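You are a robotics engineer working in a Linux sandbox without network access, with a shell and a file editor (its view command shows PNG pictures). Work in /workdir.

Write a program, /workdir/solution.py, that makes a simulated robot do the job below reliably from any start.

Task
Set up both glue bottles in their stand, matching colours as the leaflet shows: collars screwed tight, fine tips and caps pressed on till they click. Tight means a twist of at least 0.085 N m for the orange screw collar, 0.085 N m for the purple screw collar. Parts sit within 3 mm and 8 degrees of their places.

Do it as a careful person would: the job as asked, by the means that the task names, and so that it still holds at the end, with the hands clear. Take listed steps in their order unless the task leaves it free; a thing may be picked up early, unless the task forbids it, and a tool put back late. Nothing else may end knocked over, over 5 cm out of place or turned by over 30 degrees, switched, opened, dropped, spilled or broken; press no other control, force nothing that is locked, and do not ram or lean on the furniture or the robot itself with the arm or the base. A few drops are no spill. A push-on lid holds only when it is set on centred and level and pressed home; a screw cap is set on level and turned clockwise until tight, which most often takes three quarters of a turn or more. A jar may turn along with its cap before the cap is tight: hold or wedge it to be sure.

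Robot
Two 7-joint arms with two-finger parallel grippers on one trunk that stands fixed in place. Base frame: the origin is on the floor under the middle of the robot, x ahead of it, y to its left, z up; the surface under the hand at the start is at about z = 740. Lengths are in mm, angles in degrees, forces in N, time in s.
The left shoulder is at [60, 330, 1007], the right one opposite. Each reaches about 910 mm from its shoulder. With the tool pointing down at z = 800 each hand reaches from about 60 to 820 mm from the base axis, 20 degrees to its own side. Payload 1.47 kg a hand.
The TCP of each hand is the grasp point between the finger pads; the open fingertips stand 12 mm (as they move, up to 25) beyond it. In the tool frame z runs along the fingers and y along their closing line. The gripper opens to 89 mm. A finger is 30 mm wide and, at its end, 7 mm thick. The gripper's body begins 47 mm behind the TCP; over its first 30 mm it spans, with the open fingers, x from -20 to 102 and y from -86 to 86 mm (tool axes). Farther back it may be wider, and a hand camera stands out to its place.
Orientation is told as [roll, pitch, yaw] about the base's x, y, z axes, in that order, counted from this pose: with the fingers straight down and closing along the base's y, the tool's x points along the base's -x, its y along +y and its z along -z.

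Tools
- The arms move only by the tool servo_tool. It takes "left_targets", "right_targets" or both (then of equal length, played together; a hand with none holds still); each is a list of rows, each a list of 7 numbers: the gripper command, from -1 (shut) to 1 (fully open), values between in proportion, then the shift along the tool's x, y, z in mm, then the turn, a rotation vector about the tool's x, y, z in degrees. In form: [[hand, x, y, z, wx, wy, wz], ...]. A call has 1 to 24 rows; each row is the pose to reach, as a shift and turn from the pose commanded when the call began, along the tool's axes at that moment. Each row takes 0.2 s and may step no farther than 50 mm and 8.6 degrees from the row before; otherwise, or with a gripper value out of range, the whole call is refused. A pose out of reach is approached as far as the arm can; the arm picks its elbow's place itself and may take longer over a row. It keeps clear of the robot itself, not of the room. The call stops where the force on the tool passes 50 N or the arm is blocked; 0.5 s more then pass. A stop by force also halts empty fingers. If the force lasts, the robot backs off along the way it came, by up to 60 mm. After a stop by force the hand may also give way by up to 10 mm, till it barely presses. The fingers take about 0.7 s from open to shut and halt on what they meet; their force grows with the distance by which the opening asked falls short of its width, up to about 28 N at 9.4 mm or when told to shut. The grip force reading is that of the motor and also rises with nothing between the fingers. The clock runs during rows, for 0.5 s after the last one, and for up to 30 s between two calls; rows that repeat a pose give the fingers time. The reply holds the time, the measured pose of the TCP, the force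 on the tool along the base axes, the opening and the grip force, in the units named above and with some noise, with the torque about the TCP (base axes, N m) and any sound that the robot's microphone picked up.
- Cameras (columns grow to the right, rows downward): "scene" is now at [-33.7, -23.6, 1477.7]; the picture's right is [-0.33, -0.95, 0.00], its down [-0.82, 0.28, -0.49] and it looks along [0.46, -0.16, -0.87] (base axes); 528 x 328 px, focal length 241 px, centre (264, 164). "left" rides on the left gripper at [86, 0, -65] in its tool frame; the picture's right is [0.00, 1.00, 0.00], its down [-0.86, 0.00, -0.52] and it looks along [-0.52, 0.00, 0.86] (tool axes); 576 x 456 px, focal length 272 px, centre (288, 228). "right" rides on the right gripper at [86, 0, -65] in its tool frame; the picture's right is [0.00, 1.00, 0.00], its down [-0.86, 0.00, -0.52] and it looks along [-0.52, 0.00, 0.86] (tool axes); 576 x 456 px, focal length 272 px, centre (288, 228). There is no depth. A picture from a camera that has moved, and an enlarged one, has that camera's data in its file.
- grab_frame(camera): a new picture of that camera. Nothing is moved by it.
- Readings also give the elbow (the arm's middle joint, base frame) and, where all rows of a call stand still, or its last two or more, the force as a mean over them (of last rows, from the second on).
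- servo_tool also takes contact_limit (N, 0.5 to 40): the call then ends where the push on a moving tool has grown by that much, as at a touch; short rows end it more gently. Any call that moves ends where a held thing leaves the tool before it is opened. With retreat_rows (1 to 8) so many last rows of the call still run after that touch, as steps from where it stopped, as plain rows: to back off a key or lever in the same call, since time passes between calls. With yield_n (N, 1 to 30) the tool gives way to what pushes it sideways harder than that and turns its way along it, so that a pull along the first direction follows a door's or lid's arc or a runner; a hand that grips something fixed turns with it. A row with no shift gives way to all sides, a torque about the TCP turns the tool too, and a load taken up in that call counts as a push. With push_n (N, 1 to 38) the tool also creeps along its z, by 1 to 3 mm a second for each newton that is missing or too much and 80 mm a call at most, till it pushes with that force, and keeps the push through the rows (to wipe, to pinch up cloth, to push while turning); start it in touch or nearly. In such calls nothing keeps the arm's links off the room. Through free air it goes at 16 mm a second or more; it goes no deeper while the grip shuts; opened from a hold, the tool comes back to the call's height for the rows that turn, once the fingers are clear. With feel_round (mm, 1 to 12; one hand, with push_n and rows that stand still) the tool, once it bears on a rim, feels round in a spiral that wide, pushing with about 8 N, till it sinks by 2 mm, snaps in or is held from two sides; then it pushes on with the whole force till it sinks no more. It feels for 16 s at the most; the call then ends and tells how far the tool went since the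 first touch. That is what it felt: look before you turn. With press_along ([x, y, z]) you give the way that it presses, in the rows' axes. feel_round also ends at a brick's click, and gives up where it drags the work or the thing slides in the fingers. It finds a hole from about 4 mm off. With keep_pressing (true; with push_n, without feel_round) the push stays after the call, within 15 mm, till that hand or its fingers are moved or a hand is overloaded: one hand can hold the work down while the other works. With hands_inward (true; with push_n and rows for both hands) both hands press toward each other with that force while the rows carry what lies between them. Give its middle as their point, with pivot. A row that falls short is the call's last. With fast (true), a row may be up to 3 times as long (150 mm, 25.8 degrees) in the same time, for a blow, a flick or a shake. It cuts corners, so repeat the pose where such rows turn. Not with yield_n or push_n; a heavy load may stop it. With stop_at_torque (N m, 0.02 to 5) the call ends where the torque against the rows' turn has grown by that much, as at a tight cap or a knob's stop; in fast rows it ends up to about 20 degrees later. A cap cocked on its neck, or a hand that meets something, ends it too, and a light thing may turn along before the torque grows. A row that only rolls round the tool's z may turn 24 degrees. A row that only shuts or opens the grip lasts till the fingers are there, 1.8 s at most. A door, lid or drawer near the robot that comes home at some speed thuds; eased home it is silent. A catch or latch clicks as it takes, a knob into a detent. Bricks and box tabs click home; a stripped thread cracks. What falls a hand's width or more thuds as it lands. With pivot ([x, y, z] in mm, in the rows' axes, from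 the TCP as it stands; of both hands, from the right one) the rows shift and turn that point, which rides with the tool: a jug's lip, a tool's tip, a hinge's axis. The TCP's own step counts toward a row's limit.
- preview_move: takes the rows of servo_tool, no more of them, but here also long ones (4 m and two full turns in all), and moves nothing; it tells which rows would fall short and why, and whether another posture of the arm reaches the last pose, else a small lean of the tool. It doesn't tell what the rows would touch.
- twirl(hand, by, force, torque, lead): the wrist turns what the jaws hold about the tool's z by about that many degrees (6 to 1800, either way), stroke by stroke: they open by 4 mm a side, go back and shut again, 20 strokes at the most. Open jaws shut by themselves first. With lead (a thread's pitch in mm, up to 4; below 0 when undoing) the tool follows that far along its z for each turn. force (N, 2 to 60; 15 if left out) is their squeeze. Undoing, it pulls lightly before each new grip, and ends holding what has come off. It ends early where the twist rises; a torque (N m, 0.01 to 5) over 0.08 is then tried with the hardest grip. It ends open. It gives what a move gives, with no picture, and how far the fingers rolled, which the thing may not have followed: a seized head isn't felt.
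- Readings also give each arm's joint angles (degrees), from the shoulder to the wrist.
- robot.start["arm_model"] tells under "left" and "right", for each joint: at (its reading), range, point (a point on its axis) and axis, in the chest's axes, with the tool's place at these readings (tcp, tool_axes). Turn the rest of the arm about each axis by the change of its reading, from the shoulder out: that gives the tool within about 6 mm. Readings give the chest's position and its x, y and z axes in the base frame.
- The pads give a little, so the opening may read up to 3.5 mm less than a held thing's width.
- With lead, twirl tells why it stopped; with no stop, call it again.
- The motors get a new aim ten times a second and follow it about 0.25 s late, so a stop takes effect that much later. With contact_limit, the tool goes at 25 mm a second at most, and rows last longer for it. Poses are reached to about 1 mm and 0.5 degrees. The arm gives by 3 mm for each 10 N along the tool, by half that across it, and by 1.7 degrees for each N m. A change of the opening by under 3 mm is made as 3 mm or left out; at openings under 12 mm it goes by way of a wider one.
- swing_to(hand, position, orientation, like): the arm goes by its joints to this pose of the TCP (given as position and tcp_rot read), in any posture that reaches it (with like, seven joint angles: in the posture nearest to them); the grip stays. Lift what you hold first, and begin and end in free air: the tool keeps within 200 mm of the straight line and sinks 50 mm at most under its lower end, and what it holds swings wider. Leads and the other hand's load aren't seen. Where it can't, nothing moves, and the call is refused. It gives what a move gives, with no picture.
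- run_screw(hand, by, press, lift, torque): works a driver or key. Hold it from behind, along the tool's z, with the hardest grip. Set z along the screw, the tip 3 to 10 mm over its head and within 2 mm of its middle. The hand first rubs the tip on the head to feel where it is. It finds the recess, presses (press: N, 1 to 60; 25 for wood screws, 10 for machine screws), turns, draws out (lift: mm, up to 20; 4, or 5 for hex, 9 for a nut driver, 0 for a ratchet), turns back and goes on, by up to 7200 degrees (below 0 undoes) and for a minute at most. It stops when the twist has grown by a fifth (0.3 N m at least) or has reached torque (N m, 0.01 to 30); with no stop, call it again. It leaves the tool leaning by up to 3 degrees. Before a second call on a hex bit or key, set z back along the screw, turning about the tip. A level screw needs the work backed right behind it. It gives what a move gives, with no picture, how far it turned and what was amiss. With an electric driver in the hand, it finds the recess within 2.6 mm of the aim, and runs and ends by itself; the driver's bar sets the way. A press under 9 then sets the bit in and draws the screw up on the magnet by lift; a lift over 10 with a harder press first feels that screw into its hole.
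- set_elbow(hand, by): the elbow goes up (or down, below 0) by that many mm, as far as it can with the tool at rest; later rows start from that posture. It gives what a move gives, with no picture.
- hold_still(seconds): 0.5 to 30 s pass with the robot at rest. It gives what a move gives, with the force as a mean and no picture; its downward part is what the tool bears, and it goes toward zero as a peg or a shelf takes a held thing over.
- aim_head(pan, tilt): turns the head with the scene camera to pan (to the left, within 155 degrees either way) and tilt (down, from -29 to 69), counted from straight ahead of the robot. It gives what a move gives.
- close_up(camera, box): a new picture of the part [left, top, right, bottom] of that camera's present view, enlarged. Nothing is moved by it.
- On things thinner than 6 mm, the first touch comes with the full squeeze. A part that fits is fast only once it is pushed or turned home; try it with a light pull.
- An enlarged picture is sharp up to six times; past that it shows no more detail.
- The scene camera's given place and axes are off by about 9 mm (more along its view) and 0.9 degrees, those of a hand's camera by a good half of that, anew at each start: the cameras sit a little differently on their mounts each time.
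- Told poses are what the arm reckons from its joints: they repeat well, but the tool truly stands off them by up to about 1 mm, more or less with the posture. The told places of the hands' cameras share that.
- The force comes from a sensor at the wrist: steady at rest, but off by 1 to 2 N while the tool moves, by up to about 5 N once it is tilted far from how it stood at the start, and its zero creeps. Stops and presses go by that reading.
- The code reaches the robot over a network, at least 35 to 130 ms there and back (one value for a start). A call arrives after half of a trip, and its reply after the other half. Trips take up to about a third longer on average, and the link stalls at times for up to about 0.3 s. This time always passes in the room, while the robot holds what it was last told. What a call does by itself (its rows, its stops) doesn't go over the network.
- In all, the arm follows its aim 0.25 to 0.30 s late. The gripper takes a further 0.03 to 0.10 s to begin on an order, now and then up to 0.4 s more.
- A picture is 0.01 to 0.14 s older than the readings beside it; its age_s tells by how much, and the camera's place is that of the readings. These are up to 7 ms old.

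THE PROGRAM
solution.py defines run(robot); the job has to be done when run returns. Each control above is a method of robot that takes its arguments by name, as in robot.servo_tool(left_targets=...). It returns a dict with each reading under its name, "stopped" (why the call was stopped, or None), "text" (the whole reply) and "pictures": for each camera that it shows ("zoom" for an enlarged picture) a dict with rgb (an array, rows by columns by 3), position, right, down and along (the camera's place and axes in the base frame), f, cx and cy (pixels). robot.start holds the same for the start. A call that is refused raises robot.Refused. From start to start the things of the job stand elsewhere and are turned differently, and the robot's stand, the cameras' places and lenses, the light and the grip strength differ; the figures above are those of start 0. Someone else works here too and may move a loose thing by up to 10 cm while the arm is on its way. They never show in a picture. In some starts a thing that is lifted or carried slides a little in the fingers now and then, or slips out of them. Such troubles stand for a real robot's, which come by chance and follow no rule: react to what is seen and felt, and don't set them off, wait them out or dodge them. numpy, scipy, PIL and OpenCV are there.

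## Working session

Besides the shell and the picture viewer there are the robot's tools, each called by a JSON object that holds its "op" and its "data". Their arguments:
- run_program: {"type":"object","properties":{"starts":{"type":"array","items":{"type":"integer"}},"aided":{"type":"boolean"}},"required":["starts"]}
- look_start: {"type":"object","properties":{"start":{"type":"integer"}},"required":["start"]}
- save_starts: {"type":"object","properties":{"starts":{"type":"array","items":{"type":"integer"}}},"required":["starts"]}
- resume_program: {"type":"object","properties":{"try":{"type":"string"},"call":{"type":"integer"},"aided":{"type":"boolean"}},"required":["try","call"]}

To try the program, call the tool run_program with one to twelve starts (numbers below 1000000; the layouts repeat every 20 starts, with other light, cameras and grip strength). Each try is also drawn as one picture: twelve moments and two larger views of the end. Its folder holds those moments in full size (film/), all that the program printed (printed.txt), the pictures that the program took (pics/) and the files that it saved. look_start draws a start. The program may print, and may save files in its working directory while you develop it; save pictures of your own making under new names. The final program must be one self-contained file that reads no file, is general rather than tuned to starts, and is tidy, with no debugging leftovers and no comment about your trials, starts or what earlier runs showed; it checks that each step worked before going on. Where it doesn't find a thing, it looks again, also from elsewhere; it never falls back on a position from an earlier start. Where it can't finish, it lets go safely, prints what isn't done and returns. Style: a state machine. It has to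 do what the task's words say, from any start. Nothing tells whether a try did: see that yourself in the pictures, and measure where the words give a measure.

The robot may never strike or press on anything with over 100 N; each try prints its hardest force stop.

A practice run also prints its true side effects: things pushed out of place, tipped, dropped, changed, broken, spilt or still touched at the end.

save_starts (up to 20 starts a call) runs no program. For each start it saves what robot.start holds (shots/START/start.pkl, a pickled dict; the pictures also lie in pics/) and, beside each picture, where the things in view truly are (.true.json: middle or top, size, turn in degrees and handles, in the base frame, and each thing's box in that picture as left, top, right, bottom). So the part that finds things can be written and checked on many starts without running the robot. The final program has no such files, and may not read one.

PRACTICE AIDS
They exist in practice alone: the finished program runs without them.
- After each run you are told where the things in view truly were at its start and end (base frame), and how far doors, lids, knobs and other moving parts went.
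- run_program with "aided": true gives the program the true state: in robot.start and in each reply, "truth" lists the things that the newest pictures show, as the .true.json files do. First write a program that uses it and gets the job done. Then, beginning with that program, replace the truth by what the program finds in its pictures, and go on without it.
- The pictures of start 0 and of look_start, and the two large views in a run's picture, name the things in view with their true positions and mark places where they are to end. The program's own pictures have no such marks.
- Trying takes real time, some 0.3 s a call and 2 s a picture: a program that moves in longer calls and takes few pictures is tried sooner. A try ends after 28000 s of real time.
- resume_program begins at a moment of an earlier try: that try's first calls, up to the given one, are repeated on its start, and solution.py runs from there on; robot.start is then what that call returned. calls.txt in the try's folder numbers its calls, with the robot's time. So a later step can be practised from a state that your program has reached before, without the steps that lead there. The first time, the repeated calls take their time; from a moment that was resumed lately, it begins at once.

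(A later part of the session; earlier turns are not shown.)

```bash
cd /workdir && for n in 013 019 021; do echo "== $n"; sed -e 's/ q \[[^]]*\]//' runs/${n}_start0/printed.txt | cut -c1-420; done; echo; ls runs/013_start0 runs/013_start0/pics | head -30; tail -5 runs/013_start0/calls.txt | cut -c1-400
```

```text
== 013
10 shut left t 232.4 [429.5, -29.4, 849.4] [0.4, -0.1, -69.8] F [-0.2, 0.2, 0.1] T [-0.07, 0.02, 0.0] gap 24.8 gf 28.0 None []
11  left t 238.2 [430.1, -29.6, 847.5] [-0.4, -0.2, 9.9] F [-0.1, 0.1, -0.2] T [-0.08, 0.03, 0.01] gap 24.8 gf 27.8 None []
   T [('orange label', [429.0, -30.0, 794.0], -100.0, 0), ('orange screw', [429.0, -30.0, 834.0], 47.0, 0), ('glue bottle ', [429.0, -70.0, 763.0], -90.0, 0)]
18 shut left t 250.2 [430.2, -29.2, 848.6] [0.1, 0.0, -69.9] F [-0.3, 0.3, -0.3] T [-0.07, 0.0, 0.02] gap 24.8 gf 27.7 None []
19  left t 254.8 [430.2, -28.4, 847.4] [0.1, -0.1, 10.1] F [0.3, 0.3, -0.1] T [-0.02, 0.0, 0.01] gap 24.8 gf 27.5 None []
   T [('orange label', [430.0, -29.0, 794.0], -101.0, 1), ('orange screw', [430.0, -29.0, 833.0], 128.0, 1), ('glue bottle ', [430.0, -69.0, 763.0], -91.0, 0)]
31 shut left t 272.2 [429.5, -29.1, 849.5] [-0.1, -0.3, -70.0] F [0.1, 0.3, -0.1] T [-0.03, 0.05, 0.02] gap 24.4 gf 27.9 None []
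(-74.2, 0.02) (-78.1, 0.02) (-82.1, 0.02) (-85.8, 0.01) (-90.0, 0.02) (-93.9, 0.02) (-97.9, 0.02) (-101.8, 0.02) (-106.0, 0.02) (-110.1, 0.02) (-114.0, 0.02) (-118.0, 0.02) (-121.9, 0.02) (-125.9, 0.02) (-129.8, 0.02) (-133.9, 0.02) (-138.2, 0.01) (-141.9, 0.01) (-145.9, 0.01) (-150.0, 0.02) (-154.2, 0.01) (-158.0, 0.01) (-162.0, 0.02) (-166.0, 0.02) (-170.0, 0.02) (-173.9, 0.02) (-177.8, 0.02) (178.1, 0.01) (174.2, 
   T [('orange label', [430.0, -29.0, 794.0], -102.0, 1), ('orange screw', [430.0, -29.0, 832.0], -7.0, 1), ('glue bottle ', [430.0, -69.0, 763.0], -90.0, 0)]
(150.2, 0.08) 
   T [('orange label', [430.0, -29.0, 794.0], -102.0, 1), ('orange screw', [430.0, -29.0, 832.0], -11.0, 1), ('glue bottle ', [430.0, -69.0, 763.0], -90.0, 0)]
(146.3, 0.1) 
   T [('orange label', [430.0, -29.0, 794.0], -103.0, 1), ('orange screw', [430.0, -29.0, 832.0], -15.0, 1), ('glue bottle ', [430.0, -69.0, 763.0], -90.0, 0)]
(142.3, 0.13) 
   T [('orange label', [430.0, -29.0, 794.0], -103.0, 1), ('orange screw', [430.0, -29.0, 832.0], -19.0, 1), ('glue bottle ', [430.0, -69.0, 763.0], -90.0, 0)]
(138.2, 0.14) 
   T [('orange label', [430.0, -29.0, 794.0], -103.0, 1), ('orange screw', [430.0, -29.0, 832.0], -23.0, 1), ('glue bottle ', [430.0, -69.0, 763.0], -90.0, 0)]
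(134.4, 0.16) 
   T [('orange label', [430.0, -29.0, 794.0], -104.0, 1), ('orange screw', [430.0, -28.0, 832.0], -27.0, 1), ('glue bottle ', [430.0, -69.0, 763.0], -90.0, 0)]
(130.8, 0.38) 
   T [('orange label', [430.0, -30.0, 794.0], -105.0, 1), ('orange screw', [430.0, -29.0, 832.0], -30.0, 1), ('glue bottle ', [430.0, -69.0, 763.0], -91.0, 0)]
(126.6, 0.36) 
   T [('orange label', [430.0, -30.0, 794.0], -105.0, 1), ('orange screw', [430.0, -29.0, 832.0], -30.0, 1), ('glue bottle ', [430.0, -69.0, 763.0], -91.0, 0)]
(122.5, 0.32) 
   T [('orange label', [430.0, -30.0, 794.0], -105.0, 1), ('orange screw', [430.0, -29.0, 832.0], -30.0, 1), ('glue bottle ', [430.0, -69.0, 763.0], -91.0, 0)]
(118.2, 0.26) 
   T [('orange label', [430.0, -30.0, 794.0], -105.0, 1), ('orange screw', [430.0, -30.0, 832.0], -29.0, 1), ('glue bottle ', [430.0, -69.0, 763.0], -91.0, 0)]
(114.3, 0.21) 
   T [('orange label', [430.0, -30.0, 794.0], -105.0, 0), ('orange screw', [430.0, -30.0, 832.0], -29.0, 0), ('glue bottle ', [430.0, -69.0, 763.0], -91.0, 0)]
(110.2, 0.12) 
   T [('orange label', [430.0, -30.0, 794.0], -104.0, 0), ('orange screw', [430.0, -30.0, 832.0], -28.0, 0), ('glue bottle ', [430.0, -69.0, 763.0], -91.0, 0)]
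(106.5, 0.24) 
   T [('orange label', [430.0, -30.0, 794.0], -105.0, 0), ('orange screw', [430.0, -30.0, 832.0], -29.0, 0), ('glue bottle ', [430.0, -69.0, 763.0], -91.0, 0)]
   T [('orange label', [430.0, -30.0, 793.0], -100.0, 0), ('orange screw', [430.0, -30.0, 832.0], -25.0, 0), ('glue bottle ', [430.0, -69.0, 763.0], -91.0, 0)]
93 twirl left t 323.2 [430.3, -28.9, 848.8] [-0.1, 0.0, 98.9] F [-0.1, 0.2, 0.0] T [-0.05, 0.0, 0.0] gap 36.8 gf 0.1 the twist at the wrist rose to the torque asked for ['fingers rolled: 2.0', 'strokes: 2', 'stopped: the twist at the wrist rose to the torque asked for']
   T [('orange label', [430.0, -30.0, 793.0], -100.0, 0), ('orange screw', [430.0, -30.0, 832.0], -24.0, 0), ('glue bottle ', [430.0, -69.0, 763.0], -91.0, 0)]
== 019
2 above right t 379.1 [430.0, -31.8, 883.0] [-0.5, -0.1, 90.2] F [0.1, 0.1, 0.2] T [-0.02, 0.01, 0.0] gap 8.8 gf 28.0 None []
4 step0 right t 380.2 [429.9, -31.6, 881.0] [0.0, -0.3, 89.7] F [0.4, 0.1, 0.4] T [0.01, 0.05, 0.0] gap 8.8 gf 27.9 None []
5 step1 right t 381.2 [430.4, -31.4, 880.3] [0.0, 0.0, 90.3] F [0.0, 0.8, 3.7] T [0.0, 0.03, 0.0] gap 8.8 gf 27.5 None []
7 step2 right t 382.2 [430.2, -31.7, 879.6] [-0.4, -0.2, 89.8] F [0.1, 0.8, 6.3] T [0.0, 0.02, 0.0] gap 8.8 gf 27.6 None []
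8 step3 right t 383.2 [430.5, -31.9, 879.1] [-0.5, -0.3, 89.8] F [-0.1, 0.9, 9.1] T [0.02, 0.04, 0.0] gap 8.8 gf 28.2 None []
10 step4 right t 384.3 [430.1, -31.8, 878.6] [-0.3, 0.1, 89.8] F [0.1, 0.9, 11.7] T [0.0, -0.01, 0.0] gap 8.8 gf 28.5 None []
11 step5 right t 385.2 [430.6, -31.7, 878.2] [-0.4, -0.1, 90.4] F [-0.5, 0.7, 16.3] T [-0.07, -0.01, 0.0] gap 8.8 gf 27.9 None []
13 step6 right t 386.3 [430.6, -31.9, 878.1] [-0.1, -0.1, 90.0] F [-0.5, 0.6, 19.2] T [0.0, -0.04, 0.01] gap 8.8 gf 27.7 None []
14 step7 right t 387.3 [430.8, -31.7, 877.0] [-0.2, -0.2, 89.9] F [-0.4, 0.1, 20.7] T [0.0, 0.0, 0.0] gap 8.8 gf 28.1 None []
16 step8 right t 388.3 [430.5, -31.7, 876.8] [-0.3, -0.2, 89.9] F [-0.5, -0.4, 23.7] T [0.04, -0.04, 0.0] gap 8.8 gf 28.1 None []
17 step9 right t 389.3 [429.8, -32.0, 875.1] [-0.4, -0.3, 89.9] F [0.1, 0.0, 25.2] T [0.01, -0.03, -0.01] gap 8.8 gf 27.9 None []
19 step10 right t 390.4 [430.4, -32.2, 873.9] [-0.4, -0.1, 89.9] F [-0.3, 0.1, 27.7] T [0.01, 0.0, 0.0] gap 8.8 gf 28.0 None []
20 step11 right t 391.4 [429.9, -32.1, 869.7] [0.2, 0.1, 90.0] F [0.6, 0.5, 25.3] T [0.0, -0.04, 0.0] gap 8.8 gf 28.3 None ['heard: snap']
22 step12 right t 392.4 [429.8, -31.8, 869.6] [0.1, 0.0, 89.9] F [0.4, -0.1, 28.3] T [-0.02, -0.03, 0.0] gap 8.8 gf 28.0 None []
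23 step13 right t 393.6 [430.0, -31.8, 869.5] [0.0, -0.1, 90.0] F [0.2, 0.0, 31.5] T [0.02, -0.01, 0.01] gap 8.8 gf 28.2 None []
   T [('orange label', [430.0, -30.0, 793.0], -99.0, 0), ('orange screw', [430.0, -30.0, 831.0], -23.0, 0), ('orange fine ', [430.0, -30.0, 854.0], 72.0, 0)]
   T [('orange label', [430.0, -30.0, 793.0], -98.0, 0), ('orange screw', [430.0, -30.0, 832.0], -23.0, 0), ('orange fine ', [430.0, -30.0, 854.0], 72.0, 0)]
== 021
1 above left t 445.2 [430.1, -30.1, 897.3] [0.0, 0.2, -89.9] F [-0.1, 0.6, -0.4] T [-0.11, 0.02, 0.0] gap 14.8 gf 28.0 None []
3 step0 left t 446.3 [430.4, -30.1, 895.0] [0.0, 0.2, -89.8] F [-0.1, 0.5, -0.6] T [-0.08, 0.01, 0.01] gap 14.8 gf 27.8 None []
4 step1 left t 447.3 [430.3, -30.0, 892.1] [-0.1, -0.3, -90.3] F [-0.2, 0.3, 0.0] T [-0.05, -0.01, 0.01] gap 14.8 gf 27.7 None []
5 step2 left t 448.3 [430.5, -29.7, 889.4] [0.0, 0.2, -89.8] F [-0.1, 0.5, -0.3] T [-0.09, 0.01, 0.01] gap 14.8 gf 27.9 None []
7 step3 left t 449.3 [430.5, -29.5, 886.9] [0.0, 0.2, -89.8] F [-0.1, 0.2, -0.3] T [-0.05, 0.0, 0.01] gap 14.8 gf 28.0 None []
8 step4 left t 450.3 [430.1, -30.4, 885.0] [-0.2, -0.2, -90.3] F [-0.1, 0.5, -0.1] T [-0.08, -0.01, 0.01] gap 14.8 gf 28.4 None []
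9 step5 left t 451.3 [430.4, -29.9, 884.6] [0.0, -0.4, -90.3] F [0.1, 0.5, 3.7] T [-0.05, 0.03, 0.01] gap 14.8 gf 27.7 None []
11 step6 left t 452.4 [430.5, -30.6, 884.7] [0.5, 0.0, -89.9] F [-0.7, 1.2, 7.4] T [-0.05, 0.01, 0.01] gap 14.8 gf 27.6 None []
12 step7 left t 453.4 [430.9, -30.6, 884.6] [0.4, -0.1, -89.9] F [-0.6, 1.5, 10.5] T [-0.05, 0.04, 0.01] gap 14.8 gf 27.8 None []
13 step8 left t 454.4 [431.2, -30.5, 883.1] [0.0, 0.0, -90.0] F [-0.6, 1.8, 13.9] T [-0.01, 0.04, 0.01] gap 14.8 gf 28.2 None ['heard: snap']
{}
   T [('orange label', [431.0, -31.0, 793.0], -98.0, 0), ('orange fine ', [431.0, -31.0, 854.0], 73.0, 0), ('orange tall ', [431.0, -31.0, 862.0], -90.0, 0)]
   T [('orange label', [430.0, -31.0, 793.0], -98.0, 0), ('orange fine ', [430.0, -31.0, 854.0], 72.0, 0), ('orange tall ', [430.0, -31.0, 862.0], -90.0, 0)]

runs/013_start0:
calls.txt
film
film.png
log.pkl
pics
printed.txt
solution.py

runs/013_start0/pics:
111_scene.json
111_scene.png
120_scene.json
120_scene.png
169_scene.json
169_scene.png
171_scene.json
171_scene.png
173_scene.json
173_scene.png
175_scene.json
175_scene.png
177_scene.json
177_scene.png
179_scene.json
179_scene.png
181_scene.json
181_scene.png
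183_scene.json
183_scene.png
167 309.9 s grab_frame
168 310.9 s servo_tool
169 310.9 s grab_frame
170 323.2 s twirl
171 323.2 s grab_frame
```

```bash
cd /workdir && for n in 012 ; do echo "== $n"; sed -e 's/ q \[[^]]*\]//' runs/${n}_start0/printed.txt | cut -c1-260; done; for n in 002 003 004 005 006 007 008 009; do echo "== $n"; sed -e 's/ q \[[^]]*\]//' runs/${n}_start0/printed.txt | cut -c1-330 | head -24; done
```

```text
== 012
9 shut left t 291.5 [430.8, -28.7, 850.5] [-0.3, -0.2, -70.1] F [-0.3, 0.3, 0.0] T [-0.06, -0.02, 0.01] gap 24.8 gf 27.7 None []
0.1 -99.9 [430.4, -28.9, 850.3] [-0.2, 0.5, -0.2] [-0.08, 0.0, 0.02]  []
0.1 -130.2 [430.3, -28.8, 850.1] [-0.7, 0.3, 0.0] [-0.04, 0.01, 0.02]  []
0.1 -160.1 [430.3, -28.9, 850.4] [-0.6, -0.2, 0.0] [-0.02, 0.0, 0.02]  []
0.1 169.9 [430.5, -29.0, 850.6] [-1.4, 0.7, -0.3] [0.0, 0.11, 0.02]  []
0.1 140.2 [430.2, -28.9, 850.3] [0.0, 0.2, -0.2] [-0.03, 0.02, 0.01]  []
0.1 110.0 [430.6, -28.6, 850.2] [-0.7, 0.2, -0.3] [-0.02, 0.0, 0.02]  []
0.1 105.4 [431.0, -28.8, 850.2] [0.4, 0.4, -0.3] [-0.08, 0.04, 0.06] stopped in row 4 (le []
   T [('orange label', [431.0, -30.0, 794.0], -99.0, 0), ('orange screw', [431.0, -30.0, 833.0], 157.0, 0), ('glue bottle ', [430.0, -69.0, 763.0], -91.0, 0)]
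0.1 103.9 [431.4, -28.4, 850.1] [0.9, -0.1, -0.1] [-0.03, 0.07, 0.09] stopped in row 3 (le []
   T [('orange label', [431.0, -29.0, 794.0], -97.0, 1), ('orange screw', [432.0, -29.0, 833.0], 155.0, 1), ('glue bottle ', [430.0, -69.0, 763.0], -91.0, 0)]
0.1 102.5 [432.2, -27.9, 849.9] [0.6, 0.3, -0.1] [-0.05, 0.02, 0.1] stopped in row 3 (le []
   T [('orange label', [431.0, -28.0, 794.0], -96.0, 1), ('orange screw', [432.0, -29.0, 833.0], 154.0, 1), ('glue bottle ', [430.0, -69.0, 763.0], -91.0, 0)]
0.13 99.3 [433.3, -27.5, 849.6] [1.1, -0.1, 0.0] [0.03, 0.11, 0.14] stopped in row 3 (le []
   T [('orange label', [431.0, -28.0, 794.0], -96.0, 2), ('orange screw', [433.0, -28.0, 833.0], 151.0, 2), ('glue bottle ', [430.0, -69.0, 763.0], -91.0, 0)]
0.16 96.3 [434.2, -27.5, 849.7] [1.5, -0.8, -0.2] [-0.01, 0.1, 0.17] stopped in row 3 (le []
   T [('orange label', [432.0, -28.0, 794.0], -96.0, 3), ('orange screw', [433.0, -28.0, 833.0], 147.0, 3), ('glue bottle ', [430.0, -69.0, 763.0], -91.0, 0)]
0.2 93.6 [435.1, -27.1, 849.8] [1.7, -0.3, 0.1] [-0.11, 0.12, 0.19] stopped in row 3 (le []
   T [('orange label', [432.0, -28.0, 794.0], -95.0, 3), ('orange screw', [434.0, -28.0, 833.0], 145.0, 3), ('glue bottle ', [430.0, -69.0, 763.0], -91.0, 0)]
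0.25 90.1 [435.8, -26.8, 849.9] [-0.1, 1.4, 0.0] [-0.23, 0.1, 0.03] stopped in row 3 (le []
   T [('orange label', [432.0, -28.0, 794.0], -94.0, 4), ('orange screw', [435.0, -28.0, 833.0], 141.0, 4), ('glue bottle ', [430.0, -69.0, 763.0], -90.0, 0)]
0.3 60.2 [436.0, -27.2, 850.2] [0.0, 0.1, -0.1] [-0.05, -0.04, 0.02]  []
0.3 30.2 [436.1, -27.5, 849.7] [0.1, 0.2, -0.1] [-0.1, -0.03, 0.02]  []
0.3 -0.1 [436.3, -27.6, 849.4] [-0.5, -1.8, -0.2] [-0.2, 0.07, 0.03]  []
0.3 -30.2 [436.2, -27.6, 849.9] [-0.4, -0.6, 0.0] [-0.14, 0.01, 0.02]  []
0.3 -59.7 [435.8, -27.3, 849.5] [-1.4, -1.6, -0.2] [-0.23, -0.01, 0.1]  []
   T [('orange label', [432.0, -28.0, 795.0], -98.0, 3), ('orange screw', [434.0, -27.0, 833.0], -9.0, 3), ('glue bottle ', [431.0, -69.0, 763.0], -90.0, 0)]
47 shut left t 347.4 [429.3, -29.2, 850.6] [0.0, 0.1, -69.7] F [-0.3, 0.5, 0.0] T [-0.09, -0.02, 0.0] gap 24.8 gf 28.0 None []
0.3 -99.7 [430.1, -28.4, 850.7] [0.3, 0.4, -0.1] [-0.05, -0.03, 0.14]  []
0.3 -107.6 [430.3, -28.3, 850.6] [0.3, 0.0, -0.3] [-0.02, 0.0, 0.18] stopped in row 4 (le []
   T [('orange label', [430.0, -29.0, 794.0], -104.0, 1), ('orange screw', [430.0, -29.0, 832.0], -29.0, 1), ('glue bottle ', [430.0, -69.0, 763.0], -91.0, 0)]
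0.4 -136.8 [431.2, -27.7, 850.6] [0.3, 0.5, -0.2] [-0.08, -0.04, 0.38]  []
0.4 -166.7 [430.8, -28.2, 850.5] [0.5, 0.1, -0.2] [-0.06, -0.02, 0.37]  []
0.4 162.9 [430.5, -28.2, 850.3] [0.2, 0.0, -0.1] [-0.07, 0.01, 0.39]  []
0.4 132.9 [430.7, -28.3, 850.2] [-0.2, 0.0, -0.1] [-0.1, 0.04, 0.38]  []
0.4 103.0 [430.7, -28.1, 850.2] [-0.4, 0.5, -0.3] [-0.04, 0.0, 0.37]  []
0.4 95.3 [432.0, -27.4, 850.5] [1.5, 0.0, 0.4] [-0.01, 0.09, 0.3] stopped in row 4 (le []
   T [('orange label', [431.0, -29.0, 794.0], -104.0, 1), ('orange screw', [432.0, -28.0, 832.0], -28.0, 1), ('glue bottle ', [430.0, -69.0, 763.0], -91.0, 1)]
0.5 65.8 [431.2, -27.8, 850.6] [0.0, 0.4, 0.0] [-0.04, -0.01, 0.35]  []
0.5 35.5 [431.8, -27.7, 850.4] [-0.4, 0.4, -0.1] [-0.05, -0.05, 0.36]  []
0.5 5.6 [431.8, -27.6, 850.3] [-0.4, -0.4, 0.0] [-0.07, -0.05, 0.36]  []
0.5 -24.5 [431.5, -27.9, 850.2] [0.1, 0.2, -0.2] [-0.08, 0.04, 0.35]  []
0.5 -54.2 [431.5, -27.9, 850.2] [-0.9, -0.5, 0.0] [-0.13, 0.05, 0.33]  []
   T [('orange label', [431.0, -28.0, 794.0], -105.0, 1), ('orange screw', [431.0, -27.0, 832.0], -30.0, 1), ('glue bottle ', [430.0, -69.0, 763.0], -91.0, 0)]
70 shut left t 395.1 [430.3, -29.1, 850.6] [0.1, 0.1, -70.3] F [-0.1, 0.2, -0.3] T [-0.06, 0.04, 0.0] gap 24.8 gf 28.4 None []
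0.5 -100.2 [430.4, -29.5, 850.6] [0.1, 0.3, -0.2] [-0.05, -0.02, 0.12]  []
0.5 -130.2 [430.4, -29.3, 850.5] [-0.1, 0.2, -0.1] [-0.04, 0.0, 0.14]  []
0.5 -160.2 [429.8, -29.2, 850.5] [-0.3, 0.2, -0.2] [-0.04, 0.01, 0.13]  []
0.5 169.9 [429.7, -28.8, 850.5] [-0.1, 0.6, -0.1] [-0.02, -0.01, 0.12]  []
0.5 140.2 [430.2, -28.8, 850.4] [0.0, 0.0, -0.1] [-0.02, 0.01, 0.13]  []
0.5 109.9 [430.4, -29.0, 850.5] [0.0, 0.9, -0.1] [-0.05, 0.0, 0.12]  []
0.5 98.7 [430.9, -29.0, 850.5] [1.2, 0.2, -0.2] [-0.06, 0.09, 0.28] stopped in row 5 (le []
   T [('orange label', [431.0, -29.0, 794.0], -104.0, 1), ('orange screw', [431.0, -30.0, 832.0], -28.0, 1), ('glue bottle ', [430.0, -69.0, 763.0], -91.0, 0)]
0.7 68.8 [430.5, -29.4, 850.7] [0.7, 0.5, -0.3] [-0.08, -0.04, 0.39]  []
0.7 38.8 [430.7, -28.8, 850.6] [-0.3, 0.7, 0.0] [-0.04, -0.01, 0.4]  []
0.7 9.0 [431.0, -29.0, 850.7] [-0.3, 1.0, -0.2] [-0.04, -0.02, 0.4]  []
0.7 -21.2 [431.5, -29.0, 850.6] [0.3, 1.9, 0.6] [0.02, -0.06, 0.39]  []
0.7 -51.2 [430.9, -29.2, 850.5] [-0.3, 0.1, -0.4] [-0.06, 0.01, 0.4]  []
   T [('orange label', [431.0, -29.0, 794.0], -106.0, 0), ('orange screw', [431.0, -29.0, 832.0], -30.0, 0), ('glue bottle ', [430.0, -69.0, 763.0], -91.0, 0)]
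== 002
== 003
[{'name': 'orange label glue bottle', 'centre': [465.0, -248.0, 787.0], 'size': [42.0, 25.0, 77.0], 'yaw': -125.0, 'tilt': 0, 'foot_top_z': [749.0, 826.0]}, {'name': 'purple label glue bottle', 'centre': [565.0, -231.0, 778.0], 'size': [42.0, 25.0, 77.0], 'yaw': -159.0, 'tilt': 0, 'foot_top_z': [740.0, 817.0]}, {'name': 'orange 
time: 1.3
left_position: [462.7, 10.7, 1054.5]
left_tcp_rot: [0.0, 0.0, 0.0]
left_ft_force: [0.0, 0.0, 0.0]
left_torque: [0.0, 0.0, 0.0]
left_finger_gap: 88.8
left_gripper_force: 0.1
left_joint angles: [28.8, 7.0, 10.4, 94.3, -1.3, 78.9, -140.6]
left_elbow: [131.1, 279.9, 1291.7]
right_position: [458.4, -465.6, 1001.7]
right_tcp_rot: [0.1, 0.2, 0.1]
right_ft_force: [0.1, 0.0, -0.1]
right_torque: [0.01, 0.02, 0.0]
right_finger_gap: 88.8
right_gripper_force: 0.0
right_joint angles: [-65.8, -14.5, 42.9, 122.1, 10.5, 69.2, 152.2]
right_elbow: [77.9, -282.1, 1300.2]
chest position: [0.0, -0.1, 1007.0]
chest axes: [[1.0, 0.0, 0.0], [0.0, 1.0, 0.0], [0.0, 0.0, 1.0]]
head pan, tilt: [-8.0, 40.1] dict_keys(['stopped', 'text', 'time', 'left_position', 'left_tcp_rot', 'left_ft_force', 'left_torque', 'left_finger_gap', 'left_gripper_force', 'left_joint angles', 'left_elbow', 'right_position', 'right_tcp_rot', 'right_ft_force', 'right_torque', 'right_finger_gap', 'right_gripper_force', 'right_joi
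taken dict_keys(['stopped', 'text', 'taken', 'truth', 'pictures'])
1.52 times; it has an f, cx and cy of its own dict_keys(['stopped', 'text', '1.52 times; it has an f, cx and cy of its own', 'truth', 'pictures'])
{'position': array([ 376.2,    9.9, 1119.9]), 'right': array([5.0e-04, 1.0e+00, 1.1e-03]), 'down': array([ 0.8558, -0.001 ,  0.5174]), 'along': array([ 5.174e-01,  7.000e-04, -8.558e-01]), 'f': 411.7, 'cx': 436.5, 'cy': 110.4, 'age_s': 0.026} (456, 576, 3)
== 004
1 0 0 left t 1.4 [450.4, -70.2, 900.8] [0.1, 0.0, 0.0] F [0.2, 0.1, -0.1] T [-0.02, 0.03, 0.01] gap 88.8 gf 0.0 None []
2  left t 2.4 [450.4, -70.0, 900.8] [0.0, 0.0, 0.0] F [0.2, 0.1, -0.3] T [-0.02, 0.04, 0.01] gap 88.8 gf 0.0 None []
4 0 20 left t 3.8 [490.6, -71.0, 856.7] [-0.1, 20.0, -0.1] F [0.3, -0.3, -0.5] T [0.05, 0.08, -0.01] gap 88.8 gf 0.0 None []
5  left t 4.8 [490.9, -70.3, 856.5] [0.0, 19.9, -0.1] F [0.2, 0.0, -0.2] T [0.0, 0.04, 0.01] gap 88.8 gf 0.0 None []
7 90 0 left t 7.4 [429.5, -49.2, 901.0] [-0.1, -0.1, 90.1] F [-0.1, -0.1, -0.3] T [0.01, -0.01, 0.0] gap 88.8 gf 0.0 None []
8  left t 8.5 [429.6, -49.4, 901.0] [-0.1, -0.1, 90.0] F [0.2, -0.1, -0.2] T [0.02, 0.02, 0.01] gap 88.8 gf 0.1 None []
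10 90 15 left t 9.8 [429.4, -24.8, 991.3] [-0.2, 15.0, 90.1] F [0.0, 0.1, -0.2] T [-0.03, 0.01, 0.0] gap 88.8 gf 0.1 None []
11  left t 10.8 [429.5, -25.1, 991.3] [-0.2, 15.0, 90.0] F [0.1, -0.2, -0.1] T [0.03, 0.01, -0.01] gap 88.8 gf 0.1 None []
13 180 0 left t 13.5 [410.1, -70.2, 901.0] [-0.1, 0.3, -179.9] F [0.0, 0.1, -0.2] T [-0.01, 0.0, 0.01] gap 88.8 gf 0.1 None []
14  left t 14.6 [410.0, -70.0, 900.9] [-0.1, 0.3, -180.0] F [-0.1, -0.1, -0.2] T [0.01, -0.01, 0.01] gap 88.8 gf 0.1 None []
16 180 20 left t 16.1 [368.7, -70.3, 856.2] [-0.3, 19.9, -179.9] F [0.1, -0.1, -0.2] T [0.02, 0.0, 0.01] gap 88.8 gf 0.1 None []
17  left t 17.2 [368.9, -70.4, 856.3] [-0.3, 19.8, -179.9] F [0.0, -0.1, -0.1] T [0.03, 0.0, 0.01] gap 88.8 gf 0.0 None []
19 270 0 left t 19.1 [430.4, -91.0, 901.3] [-0.2, 0.2, -89.8] F [-0.2, -0.5, 0.2] T [0.07, -0.02, 0.01] gap 88.8 gf 0.0 None []
20  left t 20.1 [430.2, -90.2, 901.3] [0.0, 0.0, -89.9] F [0.1, -0.3, -0.1] T [0.04, 0.02, 0.0] gap 88.8 gf 0.1 None []
22  left t 24.1 [350.4, 330.3, 1000.1] [0.1, 0.1, 90.1] F [-0.2, -0.1, -0.2] T [0.01, -0.03, 0.01] gap 88.8 gf 0.0 None []
23 0 0 right t 30.5 [450.3, -69.8, 901.4] [-0.2, -0.1, -0.2] F [0.1, -0.2, 0.3] T [0.04, 0.02, -0.01] gap 88.8 gf 0.0 None []
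24  right t 31.5 [450.4, -69.9, 901.4] [-0.2, -0.1, -0.3] F [0.1, -0.3, 0.3] T [0.06, 0.01, 0.0] gap 88.8 gf 0.1 None []
26 0 20 right t 32.9 [491.0, -69.8, 856.2] [0.3, 20.1, 0.1] F [-0.1, 0.0, 0.2] T [0.0, -0.03, 0.0] gap 88.8 gf 0.2 None []
27  right t 34.0 [491.1, -70.0, 856.2] [0.3, 19.9, 0.1] F [-0.2, 0.2, 0.3] T [-0.03, -0.04, 0.01] gap 88.8 gf 0.0 None []
29 90 0 right t 36.5 [429.9, -90.4, 901.6] [0.0, 0.1, -90.2] F [-0.2, -0.5, 0.1] T [0.08, -0.02, -0.01] gap 88.8 gf 0.1 None []
30  right t 37.5 [430.3, -90.5, 901.3] [-0.1, 0.0, -90.0] F [0.0, -0.4, 0.1] T [0.07, 0.01, -0.01] gap 88.8 gf 0.2 None []
32 90 15 right t 38.6 [429.5, -114.7, 991.2] [0.1, 15.1, -89.7] F [0.1, -0.2, 0.1] T [0.04, 0.03, 0.0] gap 88.8 gf 0.1 None []
33  right t 39.7 [429.9, -114.7, 991.4] [0.1, 15.1, -89.8] F [0.1, -0.3, -0.1] T [0.06, 0.01, -0.01] gap 88.8 gf 0.1 None []
35 180 0 right t 42.6 [409.4, -70.1, 900.9] [-0.2, -0.1, 179.9] F [0.1, 0.0, 0.3] T [0.02, 0.02, 0.01] gap 88.8 gf 0.0 None []
== 005
6 at right t 10.3 [465.4, -247.8, 810.7] [0.2, 0.0, -125.1] F [-0.3, -0.2, 0.2] T [0.03, -0.05, 0.0] gap 50.0 gf 0.0 None []
7 shut right t 11.5 [465.5, -247.8, 810.8] [0.2, 0.0, -124.7] F [0.1, -0.3, 0.6] T [0.02, 0.0, -0.01] gap 25.2 gf 28.1 None []
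8 lifted right t 12.5 [463.9, -248.9, 879.7] [-0.1, 0.1, -125.2] F [-0.2, -0.1, -0.5] T [0.02, -0.01, -0.02] gap 25.2 gf 27.9 None []
12 over right t 15.9 [430.1, -31.4, 860.2] [0.1, -0.4, -90.0] F [-0.2, -0.2, -0.2] T [0.04, -0.03, 0.0] gap 24.8 gf 27.8 None []
Traceback (most recent call last):
  File "solution.py", line 61, in run
    try: go(g)
         ~~^^^
  File "solution.py", line 81, in go
    g.swing('left',tool_for_cam(P,Rl,260,5),Rl); g.show('left'); g.shot('left',P,60,tag='bottle side')
    ~~~~~~~^^^^^^^^^^^^^^^^^^^^^^^^^^^^^^^^^^^^
  File "solution.py", line 42, in swing
    return s.call('swing_to',hand=h,position=[float(x) for x in p],orientation=Ro.from_matrix(R@R0.T).as_euler('xyz',degrees=True).tolist(),**k)
           ~~~~~~^^^^^^^^^^^^^^^^^^^^^^^^^^^^^^^^^^^^^^^^^^^^^^^^^^^^^^^^^^^^^^^^^^^^^^^^^^^^^^^^^^^^^^^^^^^^^^^^^^^^^^^^^^^^^^^^^^^^^^^^^^^^^^^
  File "solution.py", line 12, in call
    r=getattr(s.r,name)(**k); s.n+=1
== 006
[429.5  -0.2 899.8]
hold [0.1 0.  0.3] [-0.2, -0.1, 89.8] 3.6
hold [0.1 0.  0.2] [-0.2, -0.2, 89.8] 4.7
hold [0.1 0.  0.2] [-0.2, -0.2, 89.8] 5.7
zero [0.1 0.  0.2] [-0.2, -0.2, 89.8] 6.5
(0, 0, 10) [  0.5  -0.2 -10.1] [-0.2, -0.2, 89.8] 7.3
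(0, 0, 0) [  0.4  -0.2 -10. ] [-0.2, -0.2, 89.8] 8.1
(0, 0, 0) [ 0.4 -0.2 -9.9] [-0.2, -0.1, 89.8] 8.9
(0.5, 0, 0) [  0.4  -0.2 -10. ] [-0.2, -0.2, 89.8] 9.7
(0.5, 0, 0) [  0.4  -0.2 -10. ] [-0.2, -0.2, 89.8] 10.5
(0, 0, 0) [  0.4  -0.2 -10. ] [-0.2, -0.2, 89.8] 11.3
(-0.5, 0, 0) [  0.4  -0.2 -10. ] [-0.2, -0.2, 89.8] 12.1
(-0.5, 0, 0) [  0.4  -0.2 -10. ] [-0.2, -0.2, 89.8] 12.9
(0, 0, 0) [  0.4  -0.2 -10. ] [-0.2, -0.2, 89.8] 13.7
(0, 0.3, 0) [  0.4  -0.2 -10. ] [-0.2, -0.2, 89.8] 14.4
(0, 0.3, 0) [  0.4  -0.2 -10. ] [-0.2, -0.2, 89.8] 15.2
(0, 0.3, 0) [-1.1  0.2 -9.9] [-0.2, -0.2, 89.7] 16.0
(0, -0.3, 0) [-0.9  0.2 -9.8] [-0.2, -0.2, 89.7] 16.8
(0, -0.3, 0) [  0.1  -0.2 -10. ] [-0.2, -0.2, 89.8] 17.6
(0, -0.3, 0) [  0.   -0.2 -10.1] [-0.2, -0.2, 89.8] 18.4
(0, 0, 0.3) [  0.   -0.2 -10. ] [-0.2, -0.2, 89.8] 19.2
(0, 0, 0.3) [  0.   -0.2 -10.1] [-0.2, -0.2, 89.8] 20.0
(0, 0, -0.3) [  0.   -0.2 -10.1] [-0.2, -0.2, 89.8] 20.8
(0, 0, -0.3) [  0.   -0.2 -10.1] [-0.2, -0.2, 89.8] 21.6
== 007
ramp 0
  [-0.05  0.4  -0.1   0.2  -0.1   0.2 ] [55.8, 9.3, -14.5, 117.4, 2.6, 53.5, -50.3]
  [-0.3  0.4  0.   0.2 -0.2  0.2] [55.8, 9.3, -14.5, 117.4, 2.6, 53.5, -50.3]
  [-0.55  0.4   0.    0.2  -0.2   0.2 ] [55.8, 9.3, -14.5, 117.4, 2.6, 53.5, -50.3]
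  [-0.8  0.4  0.   0.2 -0.2  0.3] [55.8, 9.3, -14.5, 117.4, 2.6, 53.5, -50.3]
  [ 0.25 -0.1  -0.1   0.2  -0.2   0.3 ] [55.8, 9.6, -14.5, 117.1, 2.7, 53.6, -50.3]
  [-0.1 -0.1 -0.1  0.2 -0.2  0.2] [55.8, 9.6, -14.5, 117.1, 2.7, 53.6, -50.3]
  [-0.35 -0.1  -0.1   0.2  -0.2   0.2 ] [55.8, 9.6, -14.5, 117.1, 2.7, 53.6, -50.3]
  [-0.6 -0.1 -0.1  0.2 -0.2  0.2] [55.8, 9.6, -14.5, 117.1, 2.7, 53.6, -50.3]
  [-0.85 -0.1  -0.1   0.2  -0.2   0.3 ] [55.8, 9.6, -14.5, 117.1, 2.7, 53.6, -50.3]
  [ 0.1  0.2 -0.1  0.2 -0.2  0.3] [55.9, 9.6, -14.4, 117.0, 2.7, 53.6, -50.2]
  [-0.25  0.1  -0.1   0.2  -0.2   0.2 ] [55.9, 9.6, -14.4, 117.0, 2.7, 53.6, -50.2]
  [-0.5  0.1 -0.1  0.2 -0.2  0.2] [55.9, 9.6, -14.4, 117.0, 2.7, 53.6, -50.2]
hop 0
  [-0.65 -0.    0.    0.2  -0.2   0.2 ]
  [-0.8 -0.2 -0.2  0.2 -0.2  0.2]
  [-0.75 -0.2  -0.4   0.2  -0.1   0.2 ]
  [-0.7  0.1  0.1  0.2 -0.2  0.2]
  [-0.85 -0.    0.    0.2  -0.2   0.2 ]
  [-1.4  0.2 -0.3  0.2 -0.2  0.2]
  [-0.45 -0.   -0.4   0.2  -0.2   0.2 ]
  [-0.6 -0.1 -0.4  0.2 -0.2  0.2]
slow hop 0
  [-0.95 -0.3  -0.3   0.2  -0.2   0.2 ]
== 008
7 at right t 11.7 [465.0, -248.2, 810.3] [0.1, -0.1, -125.1] F [-0.1, -0.3, 0.3] T [0.04, -0.02, 0.0] gap 50.0 gf 0.0 None []
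8 shut right t 12.9 [465.0, -248.3, 810.4] [0.1, -0.1, -125.1] F [-0.2, -0.4, 0.3] T [0.04, -0.02, -0.01] gap 24.8 gf 27.9 None []
9 lifted right t 13.9 [464.3, -248.4, 879.7] [0.1, -0.1, -125.1] F [0.0, -0.3, -0.6] T [0.05, 0.01, -0.02] gap 24.8 gf 27.8 None []
13 over right t 17.8 [429.6, -31.0, 859.4] [-0.4, 0.0, -90.2] F [0.0, 0.0, -0.1] T [0.0, 0.01, -0.01] gap 24.8 gf 28.1 None []
15  left t 22.0 [429.9, 111.8, 983.9] [-0.2, -30.0, -89.7] F [-0.1, -0.4, -0.3] T [0.02, -0.01, 0.0] gap 88.8 gf 0.0 None []
23 down right t 30.7 [430.0, -30.6, 816.6] [0.1, 0.4, -89.7] F [0.1, -0.4, 0.4] T [0.02, -0.02, 0.0] gap 24.8 gf 27.8 stopped in row 12 (right hand): the force on the tool changed by as much as was asked; the commanded pose now lies on the row's line, as far along as the tool got ["stopped in row 12 (right hand): the force on th
25 push right t 32.6 [430.4, -29.9, 816.2] [0.2, 0.3, -90.3] F [-2.5, -1.3, 9.3] T [-0.12, 0.05, -0.03] gap 24.8 gf 28.1 None []
26 open right t 34.2 [430.4, -30.2, 816.3] [0.0, 0.4, -90.3] F [-0.1, -0.1, -0.1] T [0.03, -0.02, 0.01] gap 49.6 gf 0.0 None []
   T orange label glue bottle [430.0, -29.0, 793.0] -90.0 0 [755.0, 832.0]
   T orange screw collar [292.0, -2.0, 761.0] -7.0 0 [749.0, 773.0]
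   T orange fine tip [418.0, 109.0, 756.0] 68.0 90 [747.0, 764.0]
   T orange tall cap [393.0, -405.0, 747.0] 104.0 90 [740.0, 755.0]
30  left t 38.7 [430.2, 73.0, 899.0] [0.0, -39.9, -90.1] F [-0.2, 0.0, 0.2] T [0.03, -0.04, 0.02] gap 88.8 gf 0.0 None []
32  left t 40.7 [351.6, 36.2, 898.3] [0.1, -39.9, -40.0] F [0.1, -0.2, -0.2] T [0.01, -0.02, 0.0] gap 88.8 gf 0.1 None []
34  left t 43.1 [483.9, 34.9, 914.8] [0.2, -30.1, -129.9] F [-0.1, 0.1, -0.2] T [-0.02, -0.02, 0.01] gap 88.8 gf 0.0 None []
43 collar shut left t 53.4 [292.1, -1.6, 777.4] [-0.1, 0.2, 90.0] F [0.2, 0.1, 0.0] T [-0.03, 0.04, 0.0] gap 24.0 gf 27.1 None []
51 collar down left t 62.6 [430.4, -29.8, 860.3] [0.0, -0.1, 90.0] F [0.0, 0.1, 0.3] T [0.01, 0.02, 0.01] gap 24.0 gf 28.3 stopped in row 5 (left hand): the force on the tool changed by as much as was asked; the commanded pose now lies on the row's line, as far along as the tool got ["stopped in row 5 (left hand): the force on t
== 009
4 over left t 66.2 [430.3, -23.2, 862.8] [0.0, 4.4, 90.0] F [0.3, 0.1, -0.3] T [-0.02, 0.04, 0.0] gap 24.0 gf 27.6 None []
5 down left t 67.8 [430.1, -23.5, 859.9] [0.0, 4.4, 90.0] F [0.1, 0.1, 0.0] T [0.01, 0.01, 0.0] gap 24.0 gf 28.0 stopped in row 5 (left hand): the force on the tool changed by as much as was asked; the commanded pose now lies on the row's line, as far along as the tool got ["stopped in row 5 (left hand): the force on the tool ch
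mouth [430.1  -28.91 833.15]
7 push left t 69.7 [430.6, -24.1, 859.7] [0.0, 4.4, 90.0] F [-0.9, 0.7, 5.0] T [0.1, 0.1, 0.01] gap 24.0 gf 28.1 None []
mouth [430.6  -29.51 832.95]
8 open left t 71.1 [430.6, -23.9, 859.7] [0.0, 4.4, 90.0] F [0.2, 0.1, -0.1] T [-0.02, 0.03, 0.0] gap 35.6 gf 0.0 None []
   T orange label glue bottle [430.0, -31.0, 793.0] -91.0 0 [755.0, 832.0]
   T orange screw collar [430.0, -31.0, 843.0] -15.0 0 [831.0, 855.0]
   T orange fine tip [418.0, 109.0, 756.0] 68.0 90 [747.0, 764.0]
   T orange tall cap [393.0, -405.0, 747.0] 104.0 90 [740.0, 755.0]
17 twirl left t 105.5 [429.7, -29.6, 858.7] [-0.3, 0.1, 89.5] F [0.1, 0.1, 0.0] T [-0.03, 0.01, 0.0] gap 37.6 gf 0.1 None ['fingers rolled: 360.0', 'strokes: 4']
   T orange label glue bottle [430.0, -30.0, 793.0] -100.0 0 [755.0, 832.0]
   T orange screw collar [430.0, -30.0, 841.0] -15.0 0 [829.0, 853.0]
   T orange fine tip [418.0, 109.0, 756.0] 68.0 90 [747.0, 764.0]
   T orange tall cap [393.0, -405.0, 747.0] 104.0 90 [740.0, 755.0]
20 twirl left t 138.8 [430.7, -29.3, 856.6] [0.1, 0.2, 89.5] F [0.2, -0.1, 0.2] T [0.0, 0.02, 0.0] gap 57.6 gf 0.2 None ['fingers rolled: 360.0', 'strokes: 4']
   T orange label glue bottle [430.0, -30.0, 793.0] -100.0 0 [755.0, 832.0]
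   T orange screw collar [430.0, -30.0, 840.0] -13.0 0 [828.0, 852.0]
   T orange fine tip [418.0, 109.0, 756.0] 68.0 90 [747.0, 764.0]
   T orange tall cap [393.0, -405.0, 747.0] 104.0 90 [740.0, 755.0]
23 twirl left t 167.6 [430.6, -27.9, 854.7] [-0.4, 0.6, 89.1] F [0.0, 0.1, -0.1] T [-0.02, 0.01, 0.01] gap 37.6 gf 0.1 None ['fingers rolled: 360.0', 'strokes: 4']
   T orange label glue bottle [430.0, -29.0, 793.0] -100.0 0 [755.0, 832.0]
   T orange screw collar [430.0, -29.0, 838.0] -13.0 0 [826.0, 850.0]
   T orange fine tip [418.0, 109.0, 756.0] 68.0 90 [747.0, 764.0]sed: can't read runs/002_start0/printed.txt: No such file or directory
```

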